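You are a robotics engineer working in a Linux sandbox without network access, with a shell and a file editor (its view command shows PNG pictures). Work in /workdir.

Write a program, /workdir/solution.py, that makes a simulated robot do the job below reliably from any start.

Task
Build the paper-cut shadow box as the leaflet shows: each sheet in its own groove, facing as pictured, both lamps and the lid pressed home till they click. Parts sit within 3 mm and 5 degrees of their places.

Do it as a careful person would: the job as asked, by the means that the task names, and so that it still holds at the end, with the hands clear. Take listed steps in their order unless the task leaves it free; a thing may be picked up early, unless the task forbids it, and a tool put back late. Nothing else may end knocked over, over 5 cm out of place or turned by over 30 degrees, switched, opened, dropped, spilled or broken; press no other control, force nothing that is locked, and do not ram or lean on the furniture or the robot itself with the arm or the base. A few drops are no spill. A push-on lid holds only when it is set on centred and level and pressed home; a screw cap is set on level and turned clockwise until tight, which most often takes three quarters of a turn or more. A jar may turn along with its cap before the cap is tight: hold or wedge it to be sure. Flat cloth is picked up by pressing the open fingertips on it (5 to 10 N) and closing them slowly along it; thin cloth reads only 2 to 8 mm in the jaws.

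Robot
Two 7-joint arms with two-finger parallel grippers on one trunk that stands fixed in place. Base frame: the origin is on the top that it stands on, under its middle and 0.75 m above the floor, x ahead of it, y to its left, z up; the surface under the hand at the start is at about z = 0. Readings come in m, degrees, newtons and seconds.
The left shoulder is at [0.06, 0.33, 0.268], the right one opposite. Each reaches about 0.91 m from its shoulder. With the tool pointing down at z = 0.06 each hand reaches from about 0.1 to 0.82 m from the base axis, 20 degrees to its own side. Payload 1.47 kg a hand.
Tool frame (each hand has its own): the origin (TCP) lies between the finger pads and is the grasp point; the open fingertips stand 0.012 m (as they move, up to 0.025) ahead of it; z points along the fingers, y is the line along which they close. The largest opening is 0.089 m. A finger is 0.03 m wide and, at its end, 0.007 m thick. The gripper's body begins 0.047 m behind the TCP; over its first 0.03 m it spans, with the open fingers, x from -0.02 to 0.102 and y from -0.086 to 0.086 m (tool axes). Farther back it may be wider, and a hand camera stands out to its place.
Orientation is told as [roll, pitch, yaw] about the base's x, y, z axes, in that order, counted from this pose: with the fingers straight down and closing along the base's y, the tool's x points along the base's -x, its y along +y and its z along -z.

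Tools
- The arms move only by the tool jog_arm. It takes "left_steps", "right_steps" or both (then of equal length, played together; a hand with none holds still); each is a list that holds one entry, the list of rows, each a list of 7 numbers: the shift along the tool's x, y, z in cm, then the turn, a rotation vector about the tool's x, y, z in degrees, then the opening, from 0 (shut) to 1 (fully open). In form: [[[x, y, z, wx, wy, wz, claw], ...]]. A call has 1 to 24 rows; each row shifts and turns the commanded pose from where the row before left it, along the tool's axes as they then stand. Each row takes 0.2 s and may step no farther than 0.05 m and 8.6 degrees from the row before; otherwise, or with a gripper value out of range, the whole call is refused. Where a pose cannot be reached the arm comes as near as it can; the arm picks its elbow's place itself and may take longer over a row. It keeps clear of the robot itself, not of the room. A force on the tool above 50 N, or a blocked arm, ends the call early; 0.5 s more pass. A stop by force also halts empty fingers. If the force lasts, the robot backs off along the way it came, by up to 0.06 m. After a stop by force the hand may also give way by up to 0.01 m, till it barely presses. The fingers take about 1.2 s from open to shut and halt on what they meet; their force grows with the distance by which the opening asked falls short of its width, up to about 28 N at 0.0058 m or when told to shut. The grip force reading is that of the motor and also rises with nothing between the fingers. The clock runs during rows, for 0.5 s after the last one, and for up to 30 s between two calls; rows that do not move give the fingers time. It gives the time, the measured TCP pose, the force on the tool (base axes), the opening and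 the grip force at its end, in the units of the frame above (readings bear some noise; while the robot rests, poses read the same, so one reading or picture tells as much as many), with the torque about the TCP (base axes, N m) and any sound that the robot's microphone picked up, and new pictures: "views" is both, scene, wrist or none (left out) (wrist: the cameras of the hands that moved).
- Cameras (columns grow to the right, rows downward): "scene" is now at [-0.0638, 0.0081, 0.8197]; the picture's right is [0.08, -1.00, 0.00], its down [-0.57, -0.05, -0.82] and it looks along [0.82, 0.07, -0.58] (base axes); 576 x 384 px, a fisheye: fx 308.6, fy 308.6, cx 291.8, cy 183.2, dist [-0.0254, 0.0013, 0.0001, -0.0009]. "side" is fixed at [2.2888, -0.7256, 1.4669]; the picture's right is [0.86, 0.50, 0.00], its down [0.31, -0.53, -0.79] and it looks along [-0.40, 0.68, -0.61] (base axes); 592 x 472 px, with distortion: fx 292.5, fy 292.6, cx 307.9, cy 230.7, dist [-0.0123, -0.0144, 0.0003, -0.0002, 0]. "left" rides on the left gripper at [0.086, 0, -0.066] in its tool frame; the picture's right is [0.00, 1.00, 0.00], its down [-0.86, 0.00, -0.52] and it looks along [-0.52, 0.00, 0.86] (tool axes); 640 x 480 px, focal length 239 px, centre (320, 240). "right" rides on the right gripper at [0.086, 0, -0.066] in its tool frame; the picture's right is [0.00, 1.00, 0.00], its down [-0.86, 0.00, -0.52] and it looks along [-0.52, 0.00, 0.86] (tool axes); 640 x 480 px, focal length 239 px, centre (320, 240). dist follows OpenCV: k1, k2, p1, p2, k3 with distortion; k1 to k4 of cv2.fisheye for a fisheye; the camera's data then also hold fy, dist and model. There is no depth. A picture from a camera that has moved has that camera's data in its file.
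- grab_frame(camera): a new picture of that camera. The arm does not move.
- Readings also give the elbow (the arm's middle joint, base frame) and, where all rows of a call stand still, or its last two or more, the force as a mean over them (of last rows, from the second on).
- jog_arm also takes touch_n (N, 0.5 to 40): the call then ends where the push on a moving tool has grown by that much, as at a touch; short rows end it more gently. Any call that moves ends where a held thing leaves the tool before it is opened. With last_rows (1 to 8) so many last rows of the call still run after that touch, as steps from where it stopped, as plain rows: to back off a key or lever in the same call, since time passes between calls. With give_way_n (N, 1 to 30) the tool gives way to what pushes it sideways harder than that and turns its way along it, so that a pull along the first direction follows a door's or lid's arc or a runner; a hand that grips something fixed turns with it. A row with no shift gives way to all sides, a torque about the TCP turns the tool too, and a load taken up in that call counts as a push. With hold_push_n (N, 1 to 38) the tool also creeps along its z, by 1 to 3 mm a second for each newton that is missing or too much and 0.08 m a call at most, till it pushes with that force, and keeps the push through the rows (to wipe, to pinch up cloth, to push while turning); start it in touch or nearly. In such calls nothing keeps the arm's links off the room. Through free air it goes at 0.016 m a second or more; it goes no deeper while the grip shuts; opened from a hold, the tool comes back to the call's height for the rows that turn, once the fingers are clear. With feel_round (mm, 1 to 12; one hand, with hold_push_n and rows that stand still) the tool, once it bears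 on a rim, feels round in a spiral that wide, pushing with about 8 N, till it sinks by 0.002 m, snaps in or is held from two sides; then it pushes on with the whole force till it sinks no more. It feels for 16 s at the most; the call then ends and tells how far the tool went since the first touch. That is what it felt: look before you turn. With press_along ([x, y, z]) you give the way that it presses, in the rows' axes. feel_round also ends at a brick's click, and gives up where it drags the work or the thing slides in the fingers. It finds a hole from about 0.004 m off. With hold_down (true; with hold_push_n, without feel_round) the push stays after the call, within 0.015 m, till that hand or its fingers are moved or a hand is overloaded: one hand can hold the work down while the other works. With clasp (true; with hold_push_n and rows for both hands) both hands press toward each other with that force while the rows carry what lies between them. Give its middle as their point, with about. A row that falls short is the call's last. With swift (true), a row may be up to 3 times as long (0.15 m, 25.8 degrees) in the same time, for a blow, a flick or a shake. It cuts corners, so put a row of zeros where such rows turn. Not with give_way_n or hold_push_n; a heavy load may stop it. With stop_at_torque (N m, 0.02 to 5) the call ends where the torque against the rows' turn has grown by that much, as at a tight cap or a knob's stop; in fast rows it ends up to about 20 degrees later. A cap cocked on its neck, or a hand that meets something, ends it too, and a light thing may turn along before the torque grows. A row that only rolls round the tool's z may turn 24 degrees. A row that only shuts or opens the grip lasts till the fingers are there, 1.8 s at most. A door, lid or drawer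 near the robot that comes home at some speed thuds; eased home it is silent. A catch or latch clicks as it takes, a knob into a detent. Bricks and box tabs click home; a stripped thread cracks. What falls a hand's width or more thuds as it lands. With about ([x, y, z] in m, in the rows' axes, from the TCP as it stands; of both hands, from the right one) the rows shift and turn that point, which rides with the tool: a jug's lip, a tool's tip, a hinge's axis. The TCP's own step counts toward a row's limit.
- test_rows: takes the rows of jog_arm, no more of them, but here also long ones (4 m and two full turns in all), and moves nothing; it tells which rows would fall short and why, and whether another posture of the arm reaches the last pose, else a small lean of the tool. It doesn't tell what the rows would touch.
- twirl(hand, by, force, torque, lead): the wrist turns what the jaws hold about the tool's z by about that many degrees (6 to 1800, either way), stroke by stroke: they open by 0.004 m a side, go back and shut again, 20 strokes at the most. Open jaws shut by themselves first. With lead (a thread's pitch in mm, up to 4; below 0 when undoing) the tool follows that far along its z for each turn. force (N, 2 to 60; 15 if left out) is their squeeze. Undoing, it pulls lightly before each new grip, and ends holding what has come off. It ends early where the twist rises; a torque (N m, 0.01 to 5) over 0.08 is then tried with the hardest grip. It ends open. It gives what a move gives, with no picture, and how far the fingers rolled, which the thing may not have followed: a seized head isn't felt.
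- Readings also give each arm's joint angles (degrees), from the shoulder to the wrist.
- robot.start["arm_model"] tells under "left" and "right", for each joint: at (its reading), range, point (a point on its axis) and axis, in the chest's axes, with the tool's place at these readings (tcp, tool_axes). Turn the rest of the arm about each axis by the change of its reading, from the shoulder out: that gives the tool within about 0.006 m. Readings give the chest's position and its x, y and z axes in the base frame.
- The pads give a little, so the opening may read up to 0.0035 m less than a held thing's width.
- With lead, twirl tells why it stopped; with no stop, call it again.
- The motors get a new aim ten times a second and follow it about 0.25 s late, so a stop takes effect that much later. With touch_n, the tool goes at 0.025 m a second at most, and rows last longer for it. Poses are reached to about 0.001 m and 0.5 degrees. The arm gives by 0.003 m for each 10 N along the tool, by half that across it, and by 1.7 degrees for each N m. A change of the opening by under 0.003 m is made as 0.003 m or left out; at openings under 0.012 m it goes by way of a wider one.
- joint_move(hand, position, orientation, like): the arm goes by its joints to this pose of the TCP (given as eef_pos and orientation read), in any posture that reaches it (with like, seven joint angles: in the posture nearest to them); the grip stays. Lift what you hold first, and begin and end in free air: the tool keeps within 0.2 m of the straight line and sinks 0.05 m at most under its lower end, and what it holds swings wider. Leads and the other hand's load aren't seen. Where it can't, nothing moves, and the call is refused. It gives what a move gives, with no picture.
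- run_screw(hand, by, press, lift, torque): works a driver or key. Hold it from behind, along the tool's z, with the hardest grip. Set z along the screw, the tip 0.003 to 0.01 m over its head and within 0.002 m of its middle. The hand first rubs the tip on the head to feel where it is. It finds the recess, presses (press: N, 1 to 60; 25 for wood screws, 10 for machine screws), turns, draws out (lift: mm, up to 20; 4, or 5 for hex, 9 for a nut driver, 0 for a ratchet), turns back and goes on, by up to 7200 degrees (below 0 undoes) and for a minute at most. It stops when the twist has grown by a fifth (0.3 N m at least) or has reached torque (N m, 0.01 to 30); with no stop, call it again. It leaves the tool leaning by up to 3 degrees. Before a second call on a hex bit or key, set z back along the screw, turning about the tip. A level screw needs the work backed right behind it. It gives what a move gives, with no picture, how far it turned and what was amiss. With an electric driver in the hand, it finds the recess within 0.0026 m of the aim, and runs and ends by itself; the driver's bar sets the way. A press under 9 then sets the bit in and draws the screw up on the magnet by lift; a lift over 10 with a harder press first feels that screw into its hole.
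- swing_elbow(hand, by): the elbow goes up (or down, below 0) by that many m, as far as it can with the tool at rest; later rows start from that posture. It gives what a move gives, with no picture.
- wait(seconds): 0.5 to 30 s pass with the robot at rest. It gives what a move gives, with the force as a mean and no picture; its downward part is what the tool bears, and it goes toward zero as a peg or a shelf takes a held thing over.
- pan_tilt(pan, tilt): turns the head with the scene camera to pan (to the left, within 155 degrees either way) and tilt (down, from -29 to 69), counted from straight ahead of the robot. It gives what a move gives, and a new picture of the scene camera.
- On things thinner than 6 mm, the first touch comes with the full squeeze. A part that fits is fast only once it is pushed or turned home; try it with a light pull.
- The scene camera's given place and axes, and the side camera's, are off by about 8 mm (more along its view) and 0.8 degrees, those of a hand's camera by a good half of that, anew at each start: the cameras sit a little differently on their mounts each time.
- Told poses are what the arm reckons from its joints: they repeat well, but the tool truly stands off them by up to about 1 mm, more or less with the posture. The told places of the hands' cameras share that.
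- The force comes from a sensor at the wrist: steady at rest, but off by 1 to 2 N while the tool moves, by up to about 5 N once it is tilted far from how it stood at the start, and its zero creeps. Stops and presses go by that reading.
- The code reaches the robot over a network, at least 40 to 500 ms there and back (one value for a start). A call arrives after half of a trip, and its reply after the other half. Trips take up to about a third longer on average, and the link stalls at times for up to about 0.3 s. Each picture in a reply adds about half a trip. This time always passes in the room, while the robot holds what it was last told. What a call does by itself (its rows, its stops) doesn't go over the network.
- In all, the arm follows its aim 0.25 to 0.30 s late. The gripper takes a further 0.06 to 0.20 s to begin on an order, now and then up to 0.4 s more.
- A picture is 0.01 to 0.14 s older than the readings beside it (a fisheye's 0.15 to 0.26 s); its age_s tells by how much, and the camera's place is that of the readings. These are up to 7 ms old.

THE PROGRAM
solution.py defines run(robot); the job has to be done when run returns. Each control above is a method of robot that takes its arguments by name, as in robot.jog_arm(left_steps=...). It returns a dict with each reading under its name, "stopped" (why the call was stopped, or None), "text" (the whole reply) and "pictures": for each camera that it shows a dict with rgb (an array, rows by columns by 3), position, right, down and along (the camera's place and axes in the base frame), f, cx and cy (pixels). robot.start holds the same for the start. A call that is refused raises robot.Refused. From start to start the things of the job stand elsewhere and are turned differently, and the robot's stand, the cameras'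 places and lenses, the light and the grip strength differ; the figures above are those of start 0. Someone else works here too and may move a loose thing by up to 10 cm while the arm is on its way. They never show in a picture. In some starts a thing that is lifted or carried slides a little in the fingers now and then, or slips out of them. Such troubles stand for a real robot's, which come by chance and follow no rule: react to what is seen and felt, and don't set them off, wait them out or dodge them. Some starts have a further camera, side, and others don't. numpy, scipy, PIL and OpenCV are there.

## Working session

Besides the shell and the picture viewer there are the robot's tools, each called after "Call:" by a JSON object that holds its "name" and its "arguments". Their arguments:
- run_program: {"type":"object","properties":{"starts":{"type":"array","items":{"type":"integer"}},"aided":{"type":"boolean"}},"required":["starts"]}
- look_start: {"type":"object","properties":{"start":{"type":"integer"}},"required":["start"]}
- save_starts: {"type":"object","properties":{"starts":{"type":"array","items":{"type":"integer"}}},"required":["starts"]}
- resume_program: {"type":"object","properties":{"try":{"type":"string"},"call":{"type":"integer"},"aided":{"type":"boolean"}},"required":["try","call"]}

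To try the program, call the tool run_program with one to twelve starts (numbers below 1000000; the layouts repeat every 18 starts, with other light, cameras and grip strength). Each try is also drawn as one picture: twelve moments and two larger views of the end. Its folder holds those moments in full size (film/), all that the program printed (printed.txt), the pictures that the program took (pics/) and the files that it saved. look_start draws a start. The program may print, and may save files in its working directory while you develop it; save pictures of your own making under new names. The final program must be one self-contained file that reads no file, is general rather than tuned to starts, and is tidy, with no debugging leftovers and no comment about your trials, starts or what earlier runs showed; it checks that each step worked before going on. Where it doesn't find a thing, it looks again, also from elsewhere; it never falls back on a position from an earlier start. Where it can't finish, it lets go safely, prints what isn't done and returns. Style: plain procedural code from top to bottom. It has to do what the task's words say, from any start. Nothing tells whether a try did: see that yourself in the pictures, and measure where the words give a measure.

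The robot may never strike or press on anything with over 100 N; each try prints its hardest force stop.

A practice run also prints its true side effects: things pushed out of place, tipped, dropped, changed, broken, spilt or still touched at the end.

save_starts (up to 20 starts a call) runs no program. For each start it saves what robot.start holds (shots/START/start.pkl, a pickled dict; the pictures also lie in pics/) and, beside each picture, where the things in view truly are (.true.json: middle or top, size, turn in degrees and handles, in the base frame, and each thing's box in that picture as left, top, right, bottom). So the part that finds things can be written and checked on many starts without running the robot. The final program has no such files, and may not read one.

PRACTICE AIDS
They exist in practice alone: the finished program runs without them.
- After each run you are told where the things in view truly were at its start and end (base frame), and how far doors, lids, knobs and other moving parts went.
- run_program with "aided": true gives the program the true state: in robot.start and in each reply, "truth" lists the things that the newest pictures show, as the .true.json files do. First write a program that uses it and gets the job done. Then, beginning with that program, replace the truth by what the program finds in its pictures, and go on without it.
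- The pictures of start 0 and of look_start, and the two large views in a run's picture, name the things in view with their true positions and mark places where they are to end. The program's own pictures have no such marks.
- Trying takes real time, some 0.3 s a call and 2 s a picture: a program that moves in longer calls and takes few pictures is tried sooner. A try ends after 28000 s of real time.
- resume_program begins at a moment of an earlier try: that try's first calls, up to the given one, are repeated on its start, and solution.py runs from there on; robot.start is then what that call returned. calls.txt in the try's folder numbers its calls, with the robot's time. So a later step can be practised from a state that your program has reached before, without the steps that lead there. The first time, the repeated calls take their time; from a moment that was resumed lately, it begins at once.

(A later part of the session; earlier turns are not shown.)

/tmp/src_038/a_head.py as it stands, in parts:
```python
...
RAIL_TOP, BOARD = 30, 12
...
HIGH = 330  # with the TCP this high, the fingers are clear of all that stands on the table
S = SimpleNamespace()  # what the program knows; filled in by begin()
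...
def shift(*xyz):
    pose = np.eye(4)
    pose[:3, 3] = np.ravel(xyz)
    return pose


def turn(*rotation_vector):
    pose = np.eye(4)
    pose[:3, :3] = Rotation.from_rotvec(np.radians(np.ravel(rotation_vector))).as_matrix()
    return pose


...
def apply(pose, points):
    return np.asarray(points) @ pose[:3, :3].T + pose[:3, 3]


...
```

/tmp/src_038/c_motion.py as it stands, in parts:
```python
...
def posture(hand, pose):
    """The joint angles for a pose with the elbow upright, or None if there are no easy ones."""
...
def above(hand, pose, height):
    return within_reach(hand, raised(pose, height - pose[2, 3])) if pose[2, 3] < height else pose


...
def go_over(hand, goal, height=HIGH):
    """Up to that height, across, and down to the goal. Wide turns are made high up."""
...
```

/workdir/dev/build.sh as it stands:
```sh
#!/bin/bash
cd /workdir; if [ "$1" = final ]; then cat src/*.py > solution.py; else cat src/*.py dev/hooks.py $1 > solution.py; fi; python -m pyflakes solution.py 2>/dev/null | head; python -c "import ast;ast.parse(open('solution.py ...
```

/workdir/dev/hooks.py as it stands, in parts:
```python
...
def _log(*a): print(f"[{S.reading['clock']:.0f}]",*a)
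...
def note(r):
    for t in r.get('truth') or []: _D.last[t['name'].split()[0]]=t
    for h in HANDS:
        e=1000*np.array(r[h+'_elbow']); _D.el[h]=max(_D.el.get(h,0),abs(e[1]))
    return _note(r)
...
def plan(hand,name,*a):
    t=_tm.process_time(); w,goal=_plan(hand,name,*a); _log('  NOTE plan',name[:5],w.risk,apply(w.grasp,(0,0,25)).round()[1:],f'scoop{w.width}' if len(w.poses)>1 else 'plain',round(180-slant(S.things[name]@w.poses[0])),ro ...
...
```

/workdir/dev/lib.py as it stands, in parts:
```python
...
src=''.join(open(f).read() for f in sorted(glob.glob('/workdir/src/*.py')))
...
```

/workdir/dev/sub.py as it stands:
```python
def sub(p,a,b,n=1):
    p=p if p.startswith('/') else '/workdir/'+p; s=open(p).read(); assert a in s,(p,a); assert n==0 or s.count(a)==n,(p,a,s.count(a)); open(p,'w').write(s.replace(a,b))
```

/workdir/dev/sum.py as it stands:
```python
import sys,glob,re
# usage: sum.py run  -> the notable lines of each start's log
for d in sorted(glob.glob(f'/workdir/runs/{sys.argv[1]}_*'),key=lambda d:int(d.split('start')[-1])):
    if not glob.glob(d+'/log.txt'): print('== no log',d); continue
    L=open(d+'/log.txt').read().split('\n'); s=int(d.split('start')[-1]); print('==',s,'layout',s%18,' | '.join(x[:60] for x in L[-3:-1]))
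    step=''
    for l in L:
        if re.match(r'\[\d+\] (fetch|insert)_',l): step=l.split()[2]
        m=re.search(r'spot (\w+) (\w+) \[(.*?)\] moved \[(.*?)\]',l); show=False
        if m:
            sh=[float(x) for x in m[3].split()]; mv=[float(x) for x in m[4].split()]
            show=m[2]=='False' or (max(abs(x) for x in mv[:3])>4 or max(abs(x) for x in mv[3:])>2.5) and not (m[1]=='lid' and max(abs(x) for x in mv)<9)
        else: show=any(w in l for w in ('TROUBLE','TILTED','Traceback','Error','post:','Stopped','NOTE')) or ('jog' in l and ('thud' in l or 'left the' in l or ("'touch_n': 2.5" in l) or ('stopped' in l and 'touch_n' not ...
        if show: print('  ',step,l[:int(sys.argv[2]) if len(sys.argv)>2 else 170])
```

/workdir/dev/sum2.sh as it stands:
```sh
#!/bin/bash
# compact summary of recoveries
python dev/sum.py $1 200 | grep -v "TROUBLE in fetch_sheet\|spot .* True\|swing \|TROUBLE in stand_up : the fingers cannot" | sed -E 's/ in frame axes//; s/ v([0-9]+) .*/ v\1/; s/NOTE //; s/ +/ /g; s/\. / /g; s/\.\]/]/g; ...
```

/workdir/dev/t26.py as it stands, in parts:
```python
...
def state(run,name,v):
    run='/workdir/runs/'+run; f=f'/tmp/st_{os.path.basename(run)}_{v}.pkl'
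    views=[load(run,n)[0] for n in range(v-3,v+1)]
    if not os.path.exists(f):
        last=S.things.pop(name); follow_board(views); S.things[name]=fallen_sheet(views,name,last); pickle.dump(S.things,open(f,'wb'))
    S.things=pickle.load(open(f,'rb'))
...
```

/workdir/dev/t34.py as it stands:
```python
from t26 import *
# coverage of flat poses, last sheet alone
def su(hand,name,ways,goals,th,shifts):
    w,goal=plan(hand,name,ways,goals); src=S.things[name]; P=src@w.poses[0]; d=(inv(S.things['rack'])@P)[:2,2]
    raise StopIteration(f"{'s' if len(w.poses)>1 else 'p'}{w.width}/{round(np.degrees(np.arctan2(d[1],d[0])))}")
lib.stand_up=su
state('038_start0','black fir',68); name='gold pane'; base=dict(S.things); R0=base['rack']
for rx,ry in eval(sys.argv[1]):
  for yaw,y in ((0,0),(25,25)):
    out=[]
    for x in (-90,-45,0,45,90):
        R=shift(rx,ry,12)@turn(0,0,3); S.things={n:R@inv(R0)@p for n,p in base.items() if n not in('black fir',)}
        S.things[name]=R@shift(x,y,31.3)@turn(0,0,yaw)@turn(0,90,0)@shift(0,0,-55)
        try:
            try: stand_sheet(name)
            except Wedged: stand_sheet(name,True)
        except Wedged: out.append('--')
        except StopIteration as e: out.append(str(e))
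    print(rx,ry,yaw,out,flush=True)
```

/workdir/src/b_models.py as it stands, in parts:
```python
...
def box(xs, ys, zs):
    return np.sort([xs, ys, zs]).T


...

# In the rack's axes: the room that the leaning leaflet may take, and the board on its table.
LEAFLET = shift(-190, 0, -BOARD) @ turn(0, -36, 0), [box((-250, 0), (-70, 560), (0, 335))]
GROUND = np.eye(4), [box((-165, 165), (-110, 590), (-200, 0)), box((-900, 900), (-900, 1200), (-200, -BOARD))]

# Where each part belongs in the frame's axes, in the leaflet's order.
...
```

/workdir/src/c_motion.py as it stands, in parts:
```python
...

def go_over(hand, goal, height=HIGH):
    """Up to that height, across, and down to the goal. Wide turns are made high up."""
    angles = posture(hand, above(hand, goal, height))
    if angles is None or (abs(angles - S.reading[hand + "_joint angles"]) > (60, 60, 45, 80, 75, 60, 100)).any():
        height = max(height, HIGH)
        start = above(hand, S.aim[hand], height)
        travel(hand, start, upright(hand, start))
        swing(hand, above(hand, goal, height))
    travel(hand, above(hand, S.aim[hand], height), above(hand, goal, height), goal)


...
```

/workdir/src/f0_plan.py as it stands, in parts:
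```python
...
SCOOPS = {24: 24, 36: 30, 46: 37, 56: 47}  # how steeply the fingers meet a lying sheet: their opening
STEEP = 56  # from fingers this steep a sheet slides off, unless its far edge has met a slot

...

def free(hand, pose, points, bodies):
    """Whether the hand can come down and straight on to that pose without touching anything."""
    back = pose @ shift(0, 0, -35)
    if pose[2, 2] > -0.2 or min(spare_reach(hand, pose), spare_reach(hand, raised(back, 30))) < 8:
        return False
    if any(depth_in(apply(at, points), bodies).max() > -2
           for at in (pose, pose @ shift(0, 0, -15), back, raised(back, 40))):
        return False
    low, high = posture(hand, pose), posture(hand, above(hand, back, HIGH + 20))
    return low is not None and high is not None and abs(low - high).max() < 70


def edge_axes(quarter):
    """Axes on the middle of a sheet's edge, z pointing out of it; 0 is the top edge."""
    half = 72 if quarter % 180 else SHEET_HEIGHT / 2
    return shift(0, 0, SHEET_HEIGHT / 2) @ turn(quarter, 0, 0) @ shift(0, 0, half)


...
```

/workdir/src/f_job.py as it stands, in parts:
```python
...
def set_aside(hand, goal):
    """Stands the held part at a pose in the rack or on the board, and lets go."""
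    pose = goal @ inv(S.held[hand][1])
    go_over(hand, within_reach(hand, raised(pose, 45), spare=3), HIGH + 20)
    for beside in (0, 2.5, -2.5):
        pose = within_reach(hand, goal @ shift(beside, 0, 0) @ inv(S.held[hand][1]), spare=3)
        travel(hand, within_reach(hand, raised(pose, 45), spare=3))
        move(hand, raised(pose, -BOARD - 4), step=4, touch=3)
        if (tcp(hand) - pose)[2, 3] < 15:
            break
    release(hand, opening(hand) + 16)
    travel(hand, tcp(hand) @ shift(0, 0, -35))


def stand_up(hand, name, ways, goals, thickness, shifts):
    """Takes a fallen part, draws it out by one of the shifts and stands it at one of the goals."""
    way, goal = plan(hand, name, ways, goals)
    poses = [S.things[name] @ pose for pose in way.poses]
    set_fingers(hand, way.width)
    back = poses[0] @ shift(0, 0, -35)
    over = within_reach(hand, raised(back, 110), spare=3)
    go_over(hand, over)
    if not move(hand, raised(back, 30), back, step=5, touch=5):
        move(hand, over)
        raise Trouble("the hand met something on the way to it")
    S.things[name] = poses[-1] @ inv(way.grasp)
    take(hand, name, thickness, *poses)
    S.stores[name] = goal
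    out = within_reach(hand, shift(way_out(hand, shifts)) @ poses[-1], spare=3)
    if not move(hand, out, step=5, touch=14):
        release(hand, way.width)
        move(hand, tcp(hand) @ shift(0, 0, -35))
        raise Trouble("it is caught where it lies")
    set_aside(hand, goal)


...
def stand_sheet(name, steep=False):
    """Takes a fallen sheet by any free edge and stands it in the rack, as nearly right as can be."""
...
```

```bash
cd /workdir; cp /tmp/final_036.py solution.py; dev/sum2.sh 040 100
```

```text
== 1 layout 1 Not done: gold pane, lid | rss 321 cpu 84 el [415, 439] t 922
[354] dropped black fir [ 17 2 35 0 -12 0]
[376] found black fir [ 10 1 30 1 -90 1] v48
[376] plan gold 0 [ 0 90] plain 0 0 goal [135 -0 0 0 -0 -0] 8s
[445] plan black 7.0 [ 0 94] scoop47 37 15 goal [ 0 -0 0 0 -0 0] 3s
[514] found black fir [ 14 1 31 -1 -90 -1] v56
[514] plan black 5.0 [ 0 94] scoop37 46 15 goal [ 0 0 0 -0 -0 -0] 4s
[579] found black fir [-0 2 -0 -0 -0 0] v60
[639] dropped gold pane [-105 -0 35 0 12 -2]
[664] found gold pane [-105 1 31 2 89 -3] v69
[664] plan gold 5.0 [ 0 90] scoop37 43 0 goal [0 0 0 0 0 0] 4s
[732] found gold pane [-0 -0 -0 0 0 0] v73
[762] dropped gold pane [-33 -0 35 0 -12 0]
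[785] found gold pane [-33 0 31 -0 -91 -0] v78
[785] plan gold 5.0 [-18 13] scoop37 51 60 goal [ 0 -121 72 0 127 127] 4s
[815] TROUBLE in stand_up : the fingers did not get it
[841] found gold pane [-53 -0 32 -1 -91 -1] v82
[841] plan gold 4.0 [-18 13] scoop30 59 60 goal [ 0 -121 72 0 127 127] 5s
[899] found gold pane [-73 -0 32 -1 -91 -1] v86
[899] plan gold 2.0 [-60 73] scoop24 70 60 goal [ 0 -0 0 -0 -0 0] 6s
[916] jog r {} [ 343.2 -303 266.1] F [-0.3, -0.8, -1.1] T [0.16, -0.1, 0.03] op 24.0 ['the right for
 gold Stopped: the right arm was stopped on its way.
== 3 layout 3 The shadow box is built | rss 322 cpu 161 el [449, 414] t 1560
[365] found black fir [-45 0 -1 0 1 0] v48
[396] dropped black fir [-60 -5 35 0 12 -2]
[419] found black fir [-66 -5 31 0 90 -0] v53
[419] plan black 5.0 [-18 13] scoop37 51 60 goal [-135 -11 72 90 -0 0] 2s
[496] found black fir [-132 -12 72 90 1 -2] v57
[496] plan black 0 [ 0 101] plain 45 45 goal [-45 -0 0 0 -0 -0] 12s
[571] found black fir [-45 1 -0 -0 0 -0] v61
[635] dropped gold pane [-18 1 35 0 -12 0]
[657] found gold pane [-19 -0 32 0 -91 0] v72
[657] plan gold 5.0 [-0 12] scoop37 51 60 goal [ -45 -121 72 -90 -0 0] 3s
[726] found gold pane [ -45 -112 70 -90 -0 1] v76
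[726] plan gold 0 [ 0 101] plain 45 45 goal [-45 0 0 -0 0 -0] 10s
[797] found gold pane [-45 -1 -4 -0 0 0] v80
[828] dropped gold pane [-58 0 35 -0 12 0]
[851] found gold pane [-57 -2 32 1 90 -1] v85
[851] plan gold 5.0 [-18 13] scoop37 51 60 goal [-135 -11 72 90 -0 -0] 4s
[882] TROUBLE in stand_up : the fingers did not get it
[906] found gold pane [-37 -4 32 -1 90 1] v89
[906] plan gold 5.0 [-0 16] scoop37 46 15 goal [-45 0 110 180 -0 0] 5s
[961] found gold pane [-26 -3 32 -0 90 0] v93
[961] plan gold 5.0 [-0 16] scoop37 46 15 goal [-45 -0 110 180 -0 -0] 5s
[1035] found gold pane [-45 0 109 180 -0 0] v97
[1035] plan gold 0 [-0 9] plain 45 45 goal [-45 -11 72 90 -0 0] 9s
[1105] found gold pane [-43 -21 69 90 2 -2] v101
[1105] plan gold 0 [ 0 101] plain 45 45 goal [-45 0 0 0 0 0] 11s
[1176] found gold pane [-45 3 -1 0 0 -0] v105
[1207] dropped gold pane [ 30 1 35 -0 -12 0]
[1229] found gold pane [ 30 -2 32 0 -90 0] v110
[1229] plan gold 5.0 [ 0 94] scoop37 46 15 goal [-45 -0 0 0 -0 -0] 4s
[1283] found gold pane [ 47 -1 32 1 -90 1] v114
[1283] plan gold 5.0 [ 0 94] scoop37 46 15 goal [-45 0 0 0 0 0] 4s
[1348] found gold pane [-45 -0 -3 -0 -0 -0] v118
[1416] TROUBLE in insert_lid : the lid is not where it was
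[1444] found lid [ 62 233 1 0 0 6] v128
[1501] found lid [ 63 208 1 0 0 3] v134
== 5 layout 5 The shadow box is built | rss 368 cpu 134 el [353, 486] t 1512
 [93] found second lamp [-116 235 10 -28 86 28] v18
[93] bring_near -56 [653.4 -24.3 12.9 0 0.2 3.3]
[143] v21
[143] TROUBLE in fetch_lamp : the first lamp is not where it was
[168] found first lamp [-119 204 4 -21 10 64] v25
[257] found second lamp [-121 141 11 -36 84 36] v33
[257] plan secon 0 [ 0 75] plain 45 45 goal [ -51 517 -2 0 -0 -135] 0s
[290] refused left it found no way there; nothing moved
[531] dropped black fir [-115 0 35 0 12 -0]
[565] found black fir [-110 1 30 1 90 -1] v65
[565] plan black 5.0 [-0 12] scoop37 52 60 goal [-135 -121 72 -90 -0 -0] 3s
[647] found black fir [-137 -116 71 -90 -1 -1] v69
[647] plan black 0 [ 0 101] plain 45 45 goal [-135 0 -0 0 0 -0] 12s
[728] found black fir [-136 1 -0 -0 2 -0] v73
[793] dropped gold pane [-34 2 35 0 -12 -0]
[826] found gold pane [-36 1 31 1 -91 1] v82
[826] plan gold 7.0 [ 0 94] scoop47 37 15 goal [-135 0 0 0 0 0] 3s
[856] TROUBLE in stand_up : the fingers did not get it
[884] found gold pane [-28 2 32 1 -91 1] v86
[884] plan gold 5.0 [-18 98] scoop37 52 30 goal [-135 0 0 0 0 -0] 3s
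[940] found gold pane [ -7 8 32 4 -90 5] v90
[940] plan gold 4.0 [ 0 98] scoop30 60 30 goal [-135 0 0 0 -0 0] 3s
[1002] found gold pane [-132 3 -1 1 -3 -0] v94
[1034] dropped gold pane [-75 7 35 2 12 -18]
[1067] found gold pane [-73 5 32 15 89 -15] v99
[1067] plan gold 5.0 [-36 13] scoop37 51 60 goal [-135 -11 72 90 -0 0] 4s
[1131] found gold pane [-60 -13 20 -5 89 -18] v103
[1131] plan gold 2.0 [-52 91] scoop24 51 0 goal [-135 -121 72 -90 -0 -0] 4s
[1204] found gold pane [-133 -122 70 -90 1 1] v107
[1204] plan gold 0 [ 0 101] plain 45 45 goal [-135 0 0 0 -0 -0] 12s
[1284] found gold pane [-135 -3 -2 -0 2 -0] v111
[1316] dropped gold pane [119 1 35 0 -12 -0]
[1349] found gold pane [118 0 30 0 -89 1] v116
[1349] plan gold 4.0 [ 0 94] scoop30 55 15 goal [-135 0 -0 -0 -0 -0] 5s
[1420] found gold pane [-135 1 -2 -0 2 -0] v120
== 14 layout 14 The shadow box is built | rss 322 cpu 109 el [388, 543] t 1228
[340] dropped black fir [-19 27 35 -1 -12 -5]
[365] found black fir [-27 24 20 13 -90 -12] v50
[365] plan black 2.0 [52 91] scoop24 50 0 goal [ -0 -11 72 90 -0 -0] 2s
[438] found black fir [ -1 -11 72 90 -1 1] v54
[438] plan black 0 [ 0 101] plain 45 45 goal [ 0 0 0 -0 -0 -0] 10s
[510] found black fir [ 1 1 -1 -0 -0 0] v58
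[570] dropped gold pane [-65 1 35 -0 12 0]
[594] found gold pane [-65 11 32 1 90 -0] v67
[594] plan gold 5.0 [ 0 90] scoop37 44 0 goal [-0 0 -0 -0 0 0] 4s
[656] found gold pane [ -1 -10 -3 0 2 0] v71
[687] dropped gold pane [-11 21 35 2 -12 20]
[711] found gold pane [ -6 37 32 37 -85 37] v76
[711] plan gold 4.0 [54 90] scoop30 54 0 goal [ 0 0 0 -0 -0 -0] 4s
[732] TROUBLE in stand_up : the fingers met something on the way to it
[758] plan gold 4.0 [54 90] scoop30 54 0 goal [-0 0 0 -0 -0 -0] 5s
[778] TROUBLE in stand_up : the hand met something on the way to it
[803] plan gold 4.0 [54 90] scoop30 54 0 goal [-0 0 0 -0 -0 -0] 5s
[870] found gold pane [-1 -9 -2 0 2 1] v88
[902] dropped gold pane [-28 2 35 -0 12 0]
[925] found gold pane [-29 -1 32 0 90 -1] v93
[925] plan gold 5.0 [18 12] scoop37 51 60 goal [ 0 -121 72 -90 0 0] 5s
[954] TROUBLE in stand_up : the fingers did not get it
[979] found gold pane [-17 -2 32 -0 90 -0] v97
[979] plan gold 5.0 [18 12] scoop37 51 60 goal [ -0 -121 72 -90 -0 -0] 5s
[1058] found gold pane [ -1 -80 70 -90 2 -2] v101
[1058] plan gold 0 [ 0 101] plain 45 45 goal [ 0 0 -0 -0 0 -0] 11s
[1131] found gold pane [ 0 -1 -3 0 -0 1] v105
[1165] jog r {'touch_n': 2.5} [568.5 -55.1 236.6] F [-1.0, -0.3, -0.6] T [0.02, -0.12, -0.06] op 2.3
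== 17 layout 17 Not done: gold pane, lid | rss 322 cpu 94 el [406, 557] t 1185
[411] dropped black fir [ 33 3 35 0 -12 0]
[435] found black fir [ 25 4 31 1 -90 1] v52
[435] plan black 5.0 [ 0 98] scoop37 52 30 goal [-135 0 0 -0 0 -0] 3s
[504] found black fir [-135 -0 -0 0 0 0] v56
[571] dropped gold pane [ 57 19 35 0 -12 1]
[598] found gold pane [ 73 21 32 12 -90 12] v65
[598] plan gold 4.0 [18 94] scoop30 56 15 goal [-135 0 0 0 0 0] 4s
[681] found gold pane [-135 -5 -4 0 2 0] v69
[718] dropped gold pane [-34 26 35 1 12 -6]
[743] found gold pane [-42 38 32 21 89 -21] v74
[743] plan gold 5.0 [-36 20] scoop37 43 0 goal [-135 0 110 180 0 0] 5s
[777] TROUBLE in stand_up : the fingers did not get it
[804] found gold pane [-30 30 32 24 88 -24] v78
[804] plan gold 5.0 [-36 20] scoop37 43 0 goal [-135 0 110 180 -0 -0] 4s
[888] found gold pane [-132 -3 107 -180 -0 3] v82
[888] plan gold 0 [-0 9] plain 46 45 goal [-135 -11 72 90 0 0] 11s
[967] found gold pane [-133 -6 71 90 1 -2] v86
[967] plan gold 0 [ 0 101] plain 45 45 goal [-135 0 0 -0 0 0] 11s
[1044] found gold pane [-136 2 -1 0 -2 -0] v90
[1079] dropped gold pane [-123 0 35 0 12 0]
[1104] found gold pane [-123 -0 32 0 90 -1] v95
[1104] plan gold 5.0 [-0 12] scoop37 51 60 goal [-135 -121 72 -90 -0 0] 4s
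[1162] found gold pane [-110 -2 32 1 90 -0] v99
[1162] plan gold 4.0 [-18 13] scoop30 59 60 goal [-135 -121 72 -90 -0 -0] 4s
[1174] jog r {} [ 532.4 -295.3 192.7] F [0.2, 0.2, -0.1] T [-0.03, 0.04, 0.0] op 30.5 ['the right fo
 gold Stopped: the right arm was stopped on its way.
```

```bash
cd /workdir; cmp solution.py /tmp/final_036.py && echo clean; cd runs; for s in 1 17; do grep -B2 -A6 "the right for" 040_start$s/log.txt | grep "jog\|swing" | cut -c1-400 | head -4; echo; done; grep -h "swing right" 040_start17/log.txt | tail -14 | sed -E 's/\. +/ /g; s/\] \[ *-?[0-9].*//' | cut -c1-110;  grep -A3 "refused" 040_start5/log.txt | cut -c1-170; grep -h -A7 "insert_lid lid" 040_start{5,14}/log.txt | cut -c1-130
```

```text
clean
[914]   swing right False [  9. -11.  -1. 112.  -0.  79.  98.] -> [-46. -47.  -2. 160.  64.  96. -40.] [-1.  0.  0. -0.  0. -0.] []
[916]   jog r {} [ 343.2 -303.   266.1] F [-0.3, -0.8, -1.1] T [0.16, -0.1, 0.03] op 24.0 ['the right forearm leant on something, up to 22 N', 'stops so far: 1', 'stopped in row 6 (right hand): the arm was blocked (forearm on something outside); the commanded pose is now the measured one']
[917]   jog l {} [480.5 370.  329.9] F [0.4, -0.4, 0.2] T [0.06, 0.04, 0.01] op 88.7 ['stops so far: 1']
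[922]   jog r {} [ 480.4 -370.3  330.2] F [-0.6, -0.7, -0.3] T [0.11, -0.07, 0.01] op 24.0 ['stops so far: 1']

[1174]   jog r {} [ 532.4 -295.3  192.7] F [0.2, 0.2, -0.1] T [-0.03, 0.04, 0.0] op 30.5 ['the right forearm leant on something, up to 135 N', 'stops so far: 1', 'stopped in row 14 (right hand): the arm was blocked (forearm on something outside); the commanded pose is now the measured one']
[1176]   jog l {} [480.  369.9 330.4] F [-0.5, 0.3, 0.2] T [-0.03, -0.07, 0.0] op 88.3 ['stops so far: 1']
[1179]   jog r {} [ 532.6 -295.3  331.4] F [0.1, 0.0, -0.1] T [0.0, 0.02, 0.01] op 30.5 ['stops so far: 1']
[1183]   swing right False [ 23.  -1. -19. 101.  -0.  80.  67.] -> [ -3. -11.  -2. 112.  -0.  79. -95.] [ 0.  0. -0. -0.  0.  0.] ['stops so far: 1']

[636]   swing right NOTE held [ 9 25 0 64 -0 91 69.] -> [  6 -1 -2 100 16 81 88.
[664]   swing right False [  8 -1 2 101 0 80 97.] -> [  18 -13 -1 114 -0 79 -138.
[692]   swing right False [ 13 -2 -12 103 -0 79 91.] -> [ -12 -2 -0 109 38 88 -111.
[757]   swing right False [ 16 8 -15 90 2 81 90.] -> [ 18 -9 0 124 -46 40 -19.
[786]   swing right False [ 14 12 -4 85 1 83 -56.] -> [  13 -0 3 101 -0 80 -139.
[818]   swing right False [ 27 12 -28 87 6 82 88.] -> [ 20 -7 -2 121 -47 42 -16.
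[872]   swing right False [ 14 0 0 100 0 80 101.] -> [  20 -13 -3 114 -1 79 -138.
[911]   swing right False [ 15 -2 -14 102 -1 80 91.] -> [ -12 7 -5 99 42 93 -114.
[932]   swing right NOTE held [ -6 -6 13 103 1 82 -85.] -> [ 30 10 -0 92 -40 99 -62.
[989]   swing right False [ 19 -2 -20 102 -0 80 89.] -> [ -26 16 -0 88 38 102 -120.
[1011]   swing right NOTE held [-13 0 8 97 -0 83 -96.] -> [ 32 12 0 89 -39 101 -61.
[1055]   swing right False [ 20 -2 -19 103 -1 79 91.] -> [ -10 -6 -1 114 39 84 -113.
[1145]   swing right False [  7 -2 -0 103 0 80 72.] -> [  19 -8 -2 109 -0 79 -139.
[1183]   swing right False [ 23 -1 -19 101 -0 80 67.] -> [ -3 -11 -2 112 -0 79 -95.
[290]   NOTE refused left it found no way there; nothing moved
[290]   NOTE refused left it found no way there; nothing moved
[290]   NOTE refused left it found no way there; nothing moved
[294]   swing left NOTE held [  17.   21.   -7.   70.    3.   90. -130.] -> [17. 16. -3. 76.  1. 88. 59.] [ 0.  0.  0.  5. 43.  2.] []
[302]   jog l {'touch_n': 3} [596.8 189.8 103.5] F [0.2, -0.2, 0.3] T [0.01, 0.09, 0.0] op 20.9 ['stopped in row 1']
[314]   v34 spot second True [81.] moved [-0.9  0.7  0.7  0.1 -0.  -0. ] 0.0s
[1484] insert_lid lid
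[1490]   v127 spot frame True [88. 91. 87.] moved [ 0.2  0.1 -1.4  0.  -0.  -0.2] 0.0s
[1490]   v127 spot lid True [87. 80. 94.] moved [ 1.1 -0.   0.2  0.  -0.2  0. ] 0.0s
[1490]   rel home [-69.    9.3  32.2   0.1  -0.3   0.4] frame [654.9 -26.   10.7   0.1   0.1   2.8]
[1493]   v128 spot lid True [94. 91. 98.] moved [-0. -0. -0. -0.  0.  0.] 0.0s
[1497]   jog l {'touch_n': 4} [654.5 -26.6 168.8] F [-0.1, 0.4, 0.1] T [-0.04, 0.06, -0.02] op 25.6 ['stopped in row 1']
[1499]   jog l {} [654.5 -26.6 168.7] F [0.6, -0.2, -0.5] T [0.04, 0.09, -0.01] op 44.5 ['heard: snap']
[1508]   swing left False [26. 41. 11. 46. -8. 82. 29.] -> [ -2. -11.  -3. 112.  -0.  79. -95.] [ 1. -0. -0.  0. -0. -0.] []
--
[1197] insert_lid lid
[1201]   jog l {} [446.8 -83.2 195.5] F [-0.6, 0.0, -1.3] T [0.01, -0.08, -0.01] op 25.6 ['hardest press of base, trunk or arm so 
[1202]   jog l {} [448.4 -82.  196.6] F [-0.4, 0.0, -1.5] T [0.0, -0.06, 0.0] op 25.6 ['hardest press of base, trunk or arm so far
[1202]   jog l {'views': 'wrist'} [448.3 -82.  196.3] F [-0.4, -0.1, -1.5] T [0.01, -0.05, 0.0] op 25.6 ['hardest press of base, t
[1202]   v112 spot frame True [91. 96. 89.] moved [ 0.6  0.3  0.7  0.2 -0.1  0.1] 0.0s
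[1202]   v112 spot lid True [89. 92. 86.] moved [ 0.4 -0.   0.2 -0.1  0.   0.2] 0.0s
[1202]   rel home [-63.5 -28.4  29.4  -0.2   0.1   0.1] frame [510.2 -49.7  11.2   0.2   0.1   3.2]
[1204]   jog l {} [509.  -49.4 186. ] F [-0.8, 0.1, -1.3] T [-0.02, -0.11, 0.01] op 25.6 ['hardest press of base, trunk or arm so 
```

```bash
cd /workdir/runs; grep -m1 -B4 "hardest press\|leant\|touched" 040_start14/log.txt | cut -c1-260; grep -m1 -o "hardest press[^']*" 040_start14/log.txt; grep -l "hardest press\|leant" 0[23]*/log.txt 04*/log.txt | tr '\n' ' '; cd ../dev; cat > t39.py <<'E'
from t26 import *
def links(hand,angles):
    arm=S.arm[hand]; link=np.eye(4); P=[]
    for point,axis,change in zip(arm.joints,arm.axes,angles-arm.angles):
        P.append(apply(link,point)); link=link@shift(point)@turn(change*axis)@shift(-point)
    return np.array(P)
def su(hand,name,ways,goals,th,shifts):
    w,goal=plan(hand,name,ways,goals); back=S.things[name]@w.poses[0]@shift(0,0,-35); R=S.things['rack']
    for p in (above(hand,back,HIGH),back):
        a=posture(hand,p); L=links(hand,a); print('  ',a.round(),'elbow',L[3].round(),'wrist',L[5].round(),'rack',apply(inv(R),L[[3,5]]).round().tolist())
lib.stand_up=su
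for run,name,v in [('040_start1','gold pane',86),('040_start17','gold pane',99)]:
    state(run,name,v); print(run); stand_sheet(name)
E
python t39.py
```

```text
[711]   NOTE found gold pane in frame axes [ -6.  37.  32.  37. -85.  37.] v76 ([0.471, -0.296, 0.043], 90, 'err', array([-1.,  1., -0.]))
[711] fetch_sheet gold pane
[711] stand_up right gold pane
[711]   NOTE plan gold  4.0 [54. 90.] scoop30 54 0 goal [ 0.  0.  0. -0. -0. -0.] 4s
[729]   jog r {'touch_n': 5} [ 376.7 -323.7   74.3] F [-0.3, 0.0, 0.5] T [-0.05, 0.02, -0.02] op 29.6 ['the right forearm leant on something, up to 12 N']
hardest press of base, trunk or arm so far: 45 N
020_start0/log.txt 022_start0/log.txt 022_start10/log.txt 022_start6/log.txt 022_start8/log.txt 030_start4/log.txt 032_start15/log.txt 033_start14/log.txt 040_start1/log.txt 040_start14/log.txt 040_start17/log.txt 040_start1
   [-49. -47.   0. 159.  64.  98. -41.] elbow [ -58. -195.  506.] wrist [ 170. -456.  448.] rack [[-573.0, 27.0, 493.0], [-360.0, -247.0, 436.0]]
   [-41.   9.   0. 163.  77.  71. -95.] elbow [ 132. -392.  550.] wrist [ 226. -473.  221.] rack [[-394.0, -181.0, 537.0], [-304.0, -267.0, 209.0]]
040_start17
   [ -8. -25.   0. 142.  74.  40.  12.] elbow [ -13. -319.  556.] wrist [ 322. -367.  465.] rack [[-681.0, -41.0, 547.0], [-348.0, -107.0, 455.0]]
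   [-10.  12.   0. 145. 117.  46. -45.] elbow [ 170. -348.  544.] wrist [ 373. -383.  260.] rack [[-499.0, -80.0, 534.0], [-299.0, -126.0, 250.0]]
```

```bash
cd /workdir; python - <<'E'
import sys; sys.path.insert(0,'dev')
from sub import sub
sub('src/b_models.py','''# In the rack's axes: the room that the leaning leaflet may take, and the board on its table.
''','''# In the rack's axes: the room that the leaning leaflet may take, and the board on its table with
# the corner beside the robot, where tall things may stand.
''',1)
sub('src/b_models.py','''GROUND = np.eye(4), [box((-165, 165), (-110, 590), (-200, 0)), box((-900, 900), (-900, 1200), (-200, -BOARD))]
''','''GROUND = np.eye(4), [box((-165, 165), (-110, 590), (-200, 0)), box((-900, 900), (-900, 1200), (-200, -BOARD)),
                     box((-900, -290), (-900, -240), (-BOARD, 480))]
''',1)
sub('src/f0_plan.py','''    return low is not None and high is not None and abs(low - high).max() < 70
''','''    return (low is not None and high is not None and abs(low - high).max() < 70
            and low[3] < 136 and abs(low[4]) < 95)  # elbow and wrist are not folded up
''',1)
sub('src/c_motion.py','''def go_over(hand, goal, height=HIGH):
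    """Up to that height, across, and down to the goal. Wide turns are made high up."""
    angles = posture(hand, above(hand, goal, height))
    if angles is None or (abs(angles - S.reading[hand + "_joint angles"]) > (60, 60, 45, 80, 75, 60, 100)).any():
''','''def go_over(hand, goal, height=HIGH, wide=1.0):
    """Up to that height, across, and down to the goal. Wide turns are made high up, by the joints."""
    angles, now = posture(hand, above(hand, goal, height)), S.reading[hand + "_joint angles"]
    if angles is None or (abs(angles - now) / (60, 60, 45, 80, 75, 60, 100)).max() > wide:
''',1)
sub('src/f_job.py','''    go_over(hand, over)
''','''    go_over(hand, over, wide=0.45)
''',1)
sub('src/f_job.py','spare=3), HIGH + 20)','spare=3), HIGH + 20, 0.6)',1)
sub('dev/hooks.py','''    e=1000*np.array(r[h+'_elbow']);''','''    if 'leant' in r['text'] and h=='right': _log('NOTE leant',r['right_joint angles'],r['right_elbow'])
        e=1000*np.array(r[h+'_elbow']);''',1)
E
cd dev; (python t34.py "[(514,-190),(614,-190),(514,-290)]" & python t34.py "[(564,-239),(664,-240)]"; wait) | sort;  python t39.py 2>&1 | tail -3 | cut -c1-150
```

```text
514 -190 0 ['s30/-180', 's37/-180', 's37/140', 's47/134', 's47/-46']
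514 -190 25 ['s37/-155', 's37/-155', 's37/115', 's37/115', 's24/99']
514 -290 0 ['s24/164', 's37/-180', 's37/-140', 's47/154', 's47/-46']
514 -290 25 ['s37/-155', 's37/-155', 's37/115', 's37/-115', 's24/99']
564 -239 0 ['s37/-180', 's37/140', 's47/134', 's47/-46', 's47/-46']
564 -239 25 ['s37/-155', 's37/115', 's37/115', 's47/115', 's30/97']
614 -190 0 ['s37/140', 's37/-40', 's37/-40', 's47/-46', 's47/-46']
614 -190 25 ['s30/-65', 's37/115', 's47/115', 's47/89', 's30/79']
664 -240 0 ['s47/134', 's37/-40', 's37/-40', 's47/-46', 's47/-46']
664 -240 25 ['s30/-65', 's37/65', 's47/89', 's37/46', 's37/46']
           ~~~~^^^^^^^^^^^^^^^^^^^^^^
  File "main", line 1193, in plan
lib.Wedged: the fingers cannot get at it where it lies
```

```bash
cd /workdir/dev; cat > t40.py <<'E'
import t26
from t26 import *
exec(src[src.index('def free('):src.index('def edge_axes')].replace('< 136','< 999').replace('< 95)','< 999)'),vars(lib))
def links(hand,angles):
    arm=S.arm[hand]; link=np.eye(4); P=[]
    for point,axis,change in zip(arm.joints,arm.axes,angles-arm.angles):
        P.append(apply(link,point)); link=link@shift(point)@turn(change*axis)@shift(-point)
    return np.array(P)
def su(hand,name,ways,goals,th,shifts):
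    w,goal=plan(hand,name,ways,goals); p=S.things[name]@w.poses[0]; R=S.things['rack']
    a=posture(hand,p); L=links(hand,a); print('  ',w.width,a.round(),'wrist',L[5].round(),'rack',apply(inv(R),L[5]).round())
lib.stand_up=su
for run,name,v in [('040_start14','gold pane',76),('040_start14','gold pane',93),('040_start17','black fir',52),('040_start17','gold pane',65),('040_start3','black fir',53),('040_start3','gold pane',110),('040_start5','gold pane',116),('040_start1','black fir',56)]:
    state(run,name,v); print(run,v,end='')
    try: stand_sheet(name)
    except Wedged: print(' wedged')
E
python t40.py
```

```text
040_start14 76   37 [ 24.  -4.   0. 162. -91.  38.  57.] wrist [ 272. -236.  278.] rack [-238.   67.  267.]
040_start14 93   37 [ -6.   8.   0. 150. 111.  39. -35.] wrist [ 353. -362.  266.] rack [-164.  -62.  255.]
040_start17 52   37 [ 23.  23.   0. 128. -95.  42.  25.] wrist [ 427. -176.  257.] rack [-234.   77.  246.]
040_start17 65   30 [  3.  26.   0. 124. 125.  34. -50.] wrist [ 471. -307.  249.] rack [-196.  -58.  238.]
040_start3 53   37 [ 32.  15.   0. 139. -89.  47.  29.] wrist [ 354. -145.  262.] rack [-207.   56.  251.]
040_start3 110   37 [  26.    9.    0.  145. -109.   31.   40.] wrist [ 347. -191.  274.] rack [-217.   11.  263.]
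040_start5 116   30 [ -5.  30.   0. 116. 127.  28. -46.] wrist [ 505. -371.  252.] rack [-160.  -22.  240.]
040_start1 56   37 [  34.    2.    0.  155. -102.   36.   43.] wrist [ 282. -179.  274.] rack [-231.   24.  263.]
```

```bash
cd /workdir; python - <<'E'
import sys; sys.path.insert(0,'dev')
from sub import sub
sub('src/f0_plan.py','''    return (low is not None and high is not None and abs(low - high).max() < 70
            and low[3] < 136 and abs(low[4]) < 95)  # elbow and wrist are not folded up
''','''    return low is not None and high is not None and abs(low - high).max() < 70 and low[3] < FOLDED
''',1)
sub('src/f0_plan.py','''STEEP = 56 ''','''FOLDED = 153  # with the elbow bent so far, the forearm comes too near the robot's own things
STEEP = 56 ''',1)
sub('src/f0_plan.py',"comes too near the robot's own things","comes too near the trunk and the leaflet",1)
sub('dev/x_flat.py','_SEED=1','_SEED=2',1)
E
cd dev; (python t34.py "[(514,-190),(614,-190)]" & python t34.py "[(564,-239),(664,-240)]"; wait) | sort; cd ..; dev/build.sh dev/x_flat.py
```

```text
514 -190 0 ['s30/-180', 's37/-180', 's37/140', 's30/-18', 's30/-18']
514 -190 25 ['s37/-155', 's37/-155', 's37/115', 's37/115', 's24/99']
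564 -239 0 ['s37/-180', 's37/140', 's37/-40', 's37/40', 's37/40']
564 -239 25 ['s37/-155', 's37/115', 's37/115', 's30/43', 's30/97']
614 -190 0 ['s37/140', 's37/-40', 's37/-40', 's37/40', 's37/40']
614 -190 25 ['s30/-65', 's37/115', 's30/43', 's37/-15', 's37/-15']
664 -240 0 ['s47/134', 's37/-40', 's37/-40', 's37/40', 's37/40']
664 -240 25 ['s30/-65', 's37/65', 's30/43', 's30/43', 's30/43']
1794 solution.py
```

Call:
{"name": "run_program", "arguments": {"starts": [1,17,14,12], "aided": true}}

```text
start 1: the program ran to its end; ended at 1379 s after 645 calls; force stops 0; side effects: none; picture: runs/041_start1/film.png
truly, at the start (base frame, m): grooved frame middle [0.51, 0.051, 0.074], turned 93.0 degrees; gold-edged pane middle [0.559, -0.187, 0.067], turned 93.0 degrees; black fir cutout middle [0.469, -0.192, 0.067], turned 93.0 degrees; blue boat cutout middle [0.649, -0.182, 0.067], turned 93.0 degrees; green hill cutout middle [0.424, -0.195, 0.067], turned 93.0 degrees; purple mountain cutout middle [0.604, -0.184, 0.067], turned 93.0 degrees; orange sunset cutout middle [0.514, -0.19, 0.067], turned 93.0 degrees; white diffuser middle [0.379, -0.197, 0.067], turned 93.0 degrees; battery lamp middle [0.379, 0.233, 0.061], turned 93.0 degrees; battery lamp middle [0.374, 0.323, 0.061], turned 93.0 degrees; oak lid middle [0.555, 0.278, 0.031], turned -90.0 degrees; leaflet middle [0.187, 0.016, 0.133], turned 94.0 degrees; shadow box board middle [0.5, 0.05, 0.021], turned 93.0 degrees
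truly, at the end (base frame, m): grooved frame middle [0.51, 0.051, 0.074], turned 93.0 degrees; gold-edged pane middle [0.503, -0.417, 0.001], turned 102.0 degrees; black fir cutout middle [0.555, 0.054, 0.079], turned 93.0 degrees; blue boat cutout middle [0.542, 0.053, 0.079], turned 93.0 degrees; green hill cutout middle [0.529, 0.052, 0.079], turned 93.0 degrees; purple mountain cutout middle [0.516, 0.051, 0.079], turned 93.0 degrees; orange sunset cutout middle [0.503, 0.049, 0.079], turned 93.0 degrees; white diffuser middle [0.49, 0.05, 0.079], turned 93.0 degrees; battery lamp middle [0.468, 0.012, 0.073], turned 98.0 degrees; battery lamp middle [0.464, 0.084, 0.073], turned 93.0 degrees; oak lid middle [0.555, 0.278, 0.031], turned -90.0 degrees
Not done: gold pane, lid

start 17: the program ran to its end; ended at 771 s after 330 calls; force stops 0; side effects: none; picture: runs/041_start17/film.png
truly, at the start (base frame, m): grooved frame middle [0.66, 0.001, 0.074], turned 93.0 degrees; gold-edged pane middle [0.709, -0.237, 0.067], turned 93.0 degrees; black fir cutout middle [0.619, -0.242, 0.067], turned 93.0 degrees; blue boat cutout middle [0.799, -0.232, 0.067], turned 93.0 degrees; green hill cutout middle [0.574, -0.245, 0.067], turned 93.0 degrees; purple mountain cutout middle [0.754, -0.234, 0.067], turned 93.0 degrees; orange sunset cutout middle [0.664, -0.24, 0.067], turned 93.0 degrees; white diffuser middle [0.529, -0.247, 0.067], turned 93.0 degrees; battery lamp middle [0.529, 0.183, 0.061], turned 93.0 degrees; battery lamp middle [0.524, 0.273, 0.061], turned 93.0 degrees; oak lid middle [0.687, 0.238, 0.031], turned 127.0 degrees; leaflet middle [0.32, 0.084, 0.133], turned 100.0 degrees; shadow box board middle [0.65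, 0.0, 0.021], turned 93.0 degrees
truly, at the end (base frame, m): grooved frame middle [0.66, 0.0, 0.074], turned 93.0 degrees; gold-edged pane middle [0.529, -0.247, 0.067], turned 93.0 degrees; black fir cutout middle [0.669, -0.22, 0.032], turned 91.0 degrees; blue boat cutout middle [0.692, 0.003, 0.079], turned 93.0 degrees; green hill cutout middle [0.679, 0.002, 0.079], turned 93.0 degrees; purple mountain cutout middle [0.666, 0.001, 0.079], turned 93.0 degrees; orange sunset cutout middle [0.653, 0.0, 0.079], turned 93.0 degrees; white diffuser middle [0.64, 0.0, 0.079], turned 93.0 degrees; battery lamp middle [0.618, -0.038, 0.073], turned 93.0 degrees; battery lamp middle [0.614, 0.034, 0.073], turned 93.0 degrees; oak lid middle [0.687, 0.238, 0.031], turned 127.0 degrees; leaflet middle [0.32, 0.084, 0.133], turned 100.0 degrees; tied bouquet middle [0.187, -0.672, 0.221], turned 90.0 degrees
Not done: black fir, gold pane, lid

start 14: the program ran to its end; ended at 966 s after 461 calls; force stops 0; side effects: none; picture: runs/041_start14/film.png
truly, at the start (base frame, m): grooved frame middle [0.51, -0.049, 0.074], turned 93.0 degrees; gold-edged pane middle [0.559, -0.287, 0.067], turned 93.0 degrees; black fir cutout middle [0.469, -0.292, 0.067], turned 93.0 degrees; blue boat cutout middle [0.649, -0.282, 0.067], turned 93.0 degrees; green hill cutout middle [0.424, -0.295, 0.067], turned 93.0 degrees; purple mountain cutout middle [0.604, -0.284, 0.067], turned 93.0 degrees; orange sunset cutout middle [0.514, -0.29, 0.067], turned 93.0 degrees; white diffuser middle [0.379, -0.297, 0.067], turned 93.0 degrees; battery lamp middle [0.379, 0.133, 0.061], turned 93.0 degrees; battery lamp middle [0.374, 0.223, 0.061], turned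 93.0 degrees; oak lid middle [0.579, 0.191, 0.031], turned -47.0 degrees; leaflet middle [0.186, 0.041, 0.133], turned 97.0 degrees; shadow box board middle [0.5, -0.05, 0.021], turned 93.0 degrees
truly, at the end (base frame, m): grooved frame middle [0.51, -0.05, 0.074], turned 93.0 degrees; gold-edged pane middle [0.389, -0.3, 0.043], turned 94.0 degrees; black fir cutout middle [0.555, -0.047, 0.079], turned 93.0 degrees; blue boat cutout middle [0.543, -0.049, 0.079], turned 93.0 degrees; green hill cutout middle [0.53, -0.049, 0.079], turned 93.0 degrees; purple mountain cutout middle [0.517, -0.05, 0.079], turned 93.0 degrees; orange sunset cutout middle [0.503, -0.052, 0.079], turned 93.0 degrees; white diffuser middle [0.49, -0.052, 0.079], turned 93.0 degrees; battery lamp middle [0.468, -0.089, 0.073], turned 93.0 degrees; battery lamp middle [0.464, -0.017, 0.073], turned 93.0 degrees; oak lid middle [0.579, 0.191, 0.031], turned -47.0 degrees; shadow box board middle [0.5, -0.05, 0.021], turned 93.0 degrees
Not done: gold pane, lid

start 12: the program ran to its end; ended at 1513 s after 685 calls; force stops 0; side effects: none; picture: runs/041_start12/film.png
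truly, at the start (base frame, m): grooved frame middle [0.56, 0.051, 0.074], turned 93.0 degrees; gold-edged pane middle [0.609, -0.187, 0.067], turned 93.0 degrees; black fir cutout middle [0.519, -0.192, 0.067], turned 93.0 degrees; blue boat cutout middle [0.699, -0.182, 0.067], turned 93.0 degrees; green hill cutout middle [0.474, -0.195, 0.067], turned 93.0 degrees; purple mountain cutout middle [0.654, -0.184, 0.067], turned 93.0 degrees; orange sunset cutout middle [0.564, -0.189, 0.067], turned 93.0 degrees; white diffuser middle [0.429, -0.197, 0.067], turned 93.0 degrees; battery lamp middle [0.429, 0.234, 0.061], turned 93.0 degrees; battery lamp middle [0.424, 0.323, 0.061], turned 93.0 degrees; oak lid middle [0.572, 0.303, 0.031], turned -37.0 degrees; leaflet middle [0.242, -0.034, 0.133], turned 93.0 degrees; shadow box board middle [0.55, 0.05, 0.021], turned 93.0 degrees
truly, at the end (base frame, m): grooved frame middle [0.559, 0.051, 0.074], turned 93.0 degrees; gold-edged pane middle [0.617, 0.053, 0.079], turned 93.0 degrees; black fir cutout middle [0.605, 0.052, 0.079], turned 93.0 degrees; blue boat cutout middle [0.591, 0.052, 0.079], turned 93.0 degrees; green hill cutout middle [0.579, 0.051, 0.079], turned 93.0 degrees; purple mountain cutout middle [0.566, 0.052, 0.079], turned 93.0 degrees; orange sunset cutout middle [0.552, 0.05, 0.079], turned 93.0 degrees; white diffuser middle [0.54, 0.049, 0.079], turned 93.0 degrees; battery lamp middle [0.517, 0.013, 0.073], turned 93.0 degrees; battery lamp middle [0.514, 0.084, 0.073], turned 93.0 degrees; oak lid middle [0.56, 0.051, 0.148], turned -87.0 degrees
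The shadow box is built.
```

```bash
cd /workdir; cp /tmp/final_036.py solution.py; dev/sum2.sh 041 90 | grep -v "dropped\|found .* \[ *-\?[0-9]* -\?[0-9] -\?[0-9] -\?[0-9] -\?[0-9] -\?[0-9]\]\|plain 4[56] 45"; grep -c "leant" runs/041*/log.txt
```

```text
== 1 layout 1 Not done: gold pane, lid | rss 322 cpu 130 el [415, 447] t 1379
[378] found black fir [ 70 25 19 17 -15 2] v49
[378] plan black 0 [27 94] plain 15 15 goal [ 0 0 0 0 -0 -0] 3s
[526] found gold pane [-119 -4 31 1 90 -1] v63
[526] plan gold 4.0 [ 0 90] scoop30 54 0 goal [-0 0 0 -0 -0 -0] 4s
[739] found gold pane [ 23 32 32 20 -89 20] v82
[739] plan gold 5.0 [-54 16] scoop37 46 15 goal [ 0 0 110 180 -0 0] 4s
[769] TROUBLE in stand_up : the fingers did not get it
[796] found gold pane [ 9 27 32 19 -89 19] v86
[796] plan gold 5.0 [-0 12] scoop37 51 60 goal [ 0 -121 72 -90 -0 -0] 4s
[853] found gold pane [ -7 20 32 19 -89 19] v90
[853] plan gold 5.0 [-0 12] scoop37 51 60 goal [ 0 -121 72 -90 0 0] 4s
[891] TROUBLE in set_aside : the gold pane is not where it was
[891] TROUBLE in stand_up : the gold pane is not where it was
[914] found gold pane [ -9 -74 36 -45 -91 -20] v94
[914] plan gold 5.0 [-54 13] scoop37 53 60 goal [ 0 -121 72 0 127 127] 7s
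[972] found gold pane [-13 -66 34 -45 -91 -23] v98
[972] plan gold 5.0 [-54 13] scoop37 52 60 goal [ 0 -121 72 0 127 127] 6s
[1028] found gold pane [-25 -65 33 -49 -90 -28] v102
[1028] plan gold 4.0 [-54 13] scoop30 57 60 goal [ 0 -121 72 0 127 127] 4s
[1082] found gold pane [-54 -66 34 -61 -87 -40] v106
[1107] found gold pane [-54 -66 33 -61 -87 -40] v110
[1107] plan gold 0 [-65 19] plain 76 60 goal [ -0 -121 72 -90 -0 -0] 2s
[1162] found gold pane [ 30 -217 -11 7 -90 7] v114
[1264] found gold pane [ 30 -217 -10 7 -90 7] v130
 gold Stopped: the gold pane would not go in.
== 12 layout 12 The shadow box is built | rss 322 cpu 135 el [411, 419] t 1513
[394] found black fir [138 17 17 13 -58 -6] v49
[394] plan gold 0 [ 0 90] plain 2 0 goal [-135 -0 0 0 -0 -0] 7s
[462] found black fir [142 16 29 3 -89 4] v53
[462] plan black 5.0 [-18 94] scoop37 45 15 goal [-45 0 0 -0 -0 0] 4s
[699] found gold pane [21 2 32 1 91 -0] v75
[699] plan gold 5.0 [-0 12] scoop37 51 60 goal [ -45 -121 72 -90 0 0] 5s
[772] found gold pane [ -46 -113 69 -90 -2 -0] v79
[904] found gold pane [-24 -2 32 -0 91 0] v88
[904] plan gold 5.0 [-0 16] scoop37 45 15 goal [-45 -0 110 180 0 -0] 5s
[980] found gold pane [ -42 -1 107 -180 -1 3] v92
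[1053] found gold pane [-46 -8 68 90 0 0] v96
[1183] found gold pane [-56 1 32 1 91 -0] v105
[1183] plan gold 5.0 [-0 16] scoop37 45 15 goal [-45 -0 110 180 0 0] 4s
[1267] found gold pane [-45 1 106 180 0 0] v109
[1340] found gold pane [-46 -7 68 90 0 0] v113
== 14 layout 14 Not done: gold pane, lid | rss 322 cpu 105 el [388, 472] t 966
[368] found black fir [ 75 -1 30 0 -21 0] v49
[368] plan black 0 [ 0 90] plain 21 0 goal [ 0 0 -0 0 -0 0] 10s
[518] found gold pane [-32 -2 33 1 -90 0] v62
[518] plan gold 5.0 [-0 12] scoop37 51 60 goal [135 -11 72 90 0 -0] 4s
[548] TROUBLE in stand_up : the fingers did not get it
[573] found gold pane [-51 -2 32 1 -91 1] v66
[573] plan gold 2.0 [-59 109] scoop24 69 30 goal [ 0 -121 72 -90 -0 0] 5s
[596] TROUBLE in stand_up : the fingers met something on the way to it
[623] found gold pane [-51 -2 33 1 -91 1] v70
[623] plan gold 2.0 [-59 109] scoop24 69 30 goal [ 0 -121 72 -90 0 -0] 5s
[673] plan gold 4.0 [-18 13] scoop30 59 60 goal [ -0 -121 72 0 127 127] 5s
[728] found gold pane [-71 -2 33 1 -91 1] v78
[728] plan gold 2.0 [-52 91] scoop24 66 0 goal [ -0 -121 72 -90 -0 -0] 6s
[779] plan gold 2.0 [-52 91] scoop24 66 0 goal [ 0 -121 72 -90 0 0] 6s
[830] plan gold 2.0 [-52 91] scoop24 66 0 goal [ 0 -121 72 -90 0 -0] 6s
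[881] plan gold 2.0 [-52 91] scoop24 66 0 goal [ 0 -121 72 -90 -0 0] 5s
[931] plan gold 2.0 [-52 91] scoop24 66 0 goal [ 0 -121 72 -90 0 0] 6s
 gold Stopped: the gold pane would not go in.
== 17 layout 17 Not done: black fir, gold pane, lid | rss 322 cpu 85 el [406, 441] t 771
[419] found black fir [-48 26 19 14 58 7] v46
[419] plan gold 0 [ 0 90] plain 2 0 goal [-135 -0 0 -0 -0 -0] 6s
[492] found black fir [-49 22 21 14 90 10] v50
[560] found black fir [-49 22 20 14 90 10] v58
 black Stopped: the black fir would not go in.
runs/041_start1/log.txt:0
runs/041_start12/log.txt:0
runs/041_start14/log.txt:0
runs/041_start17/log.txt:0
```

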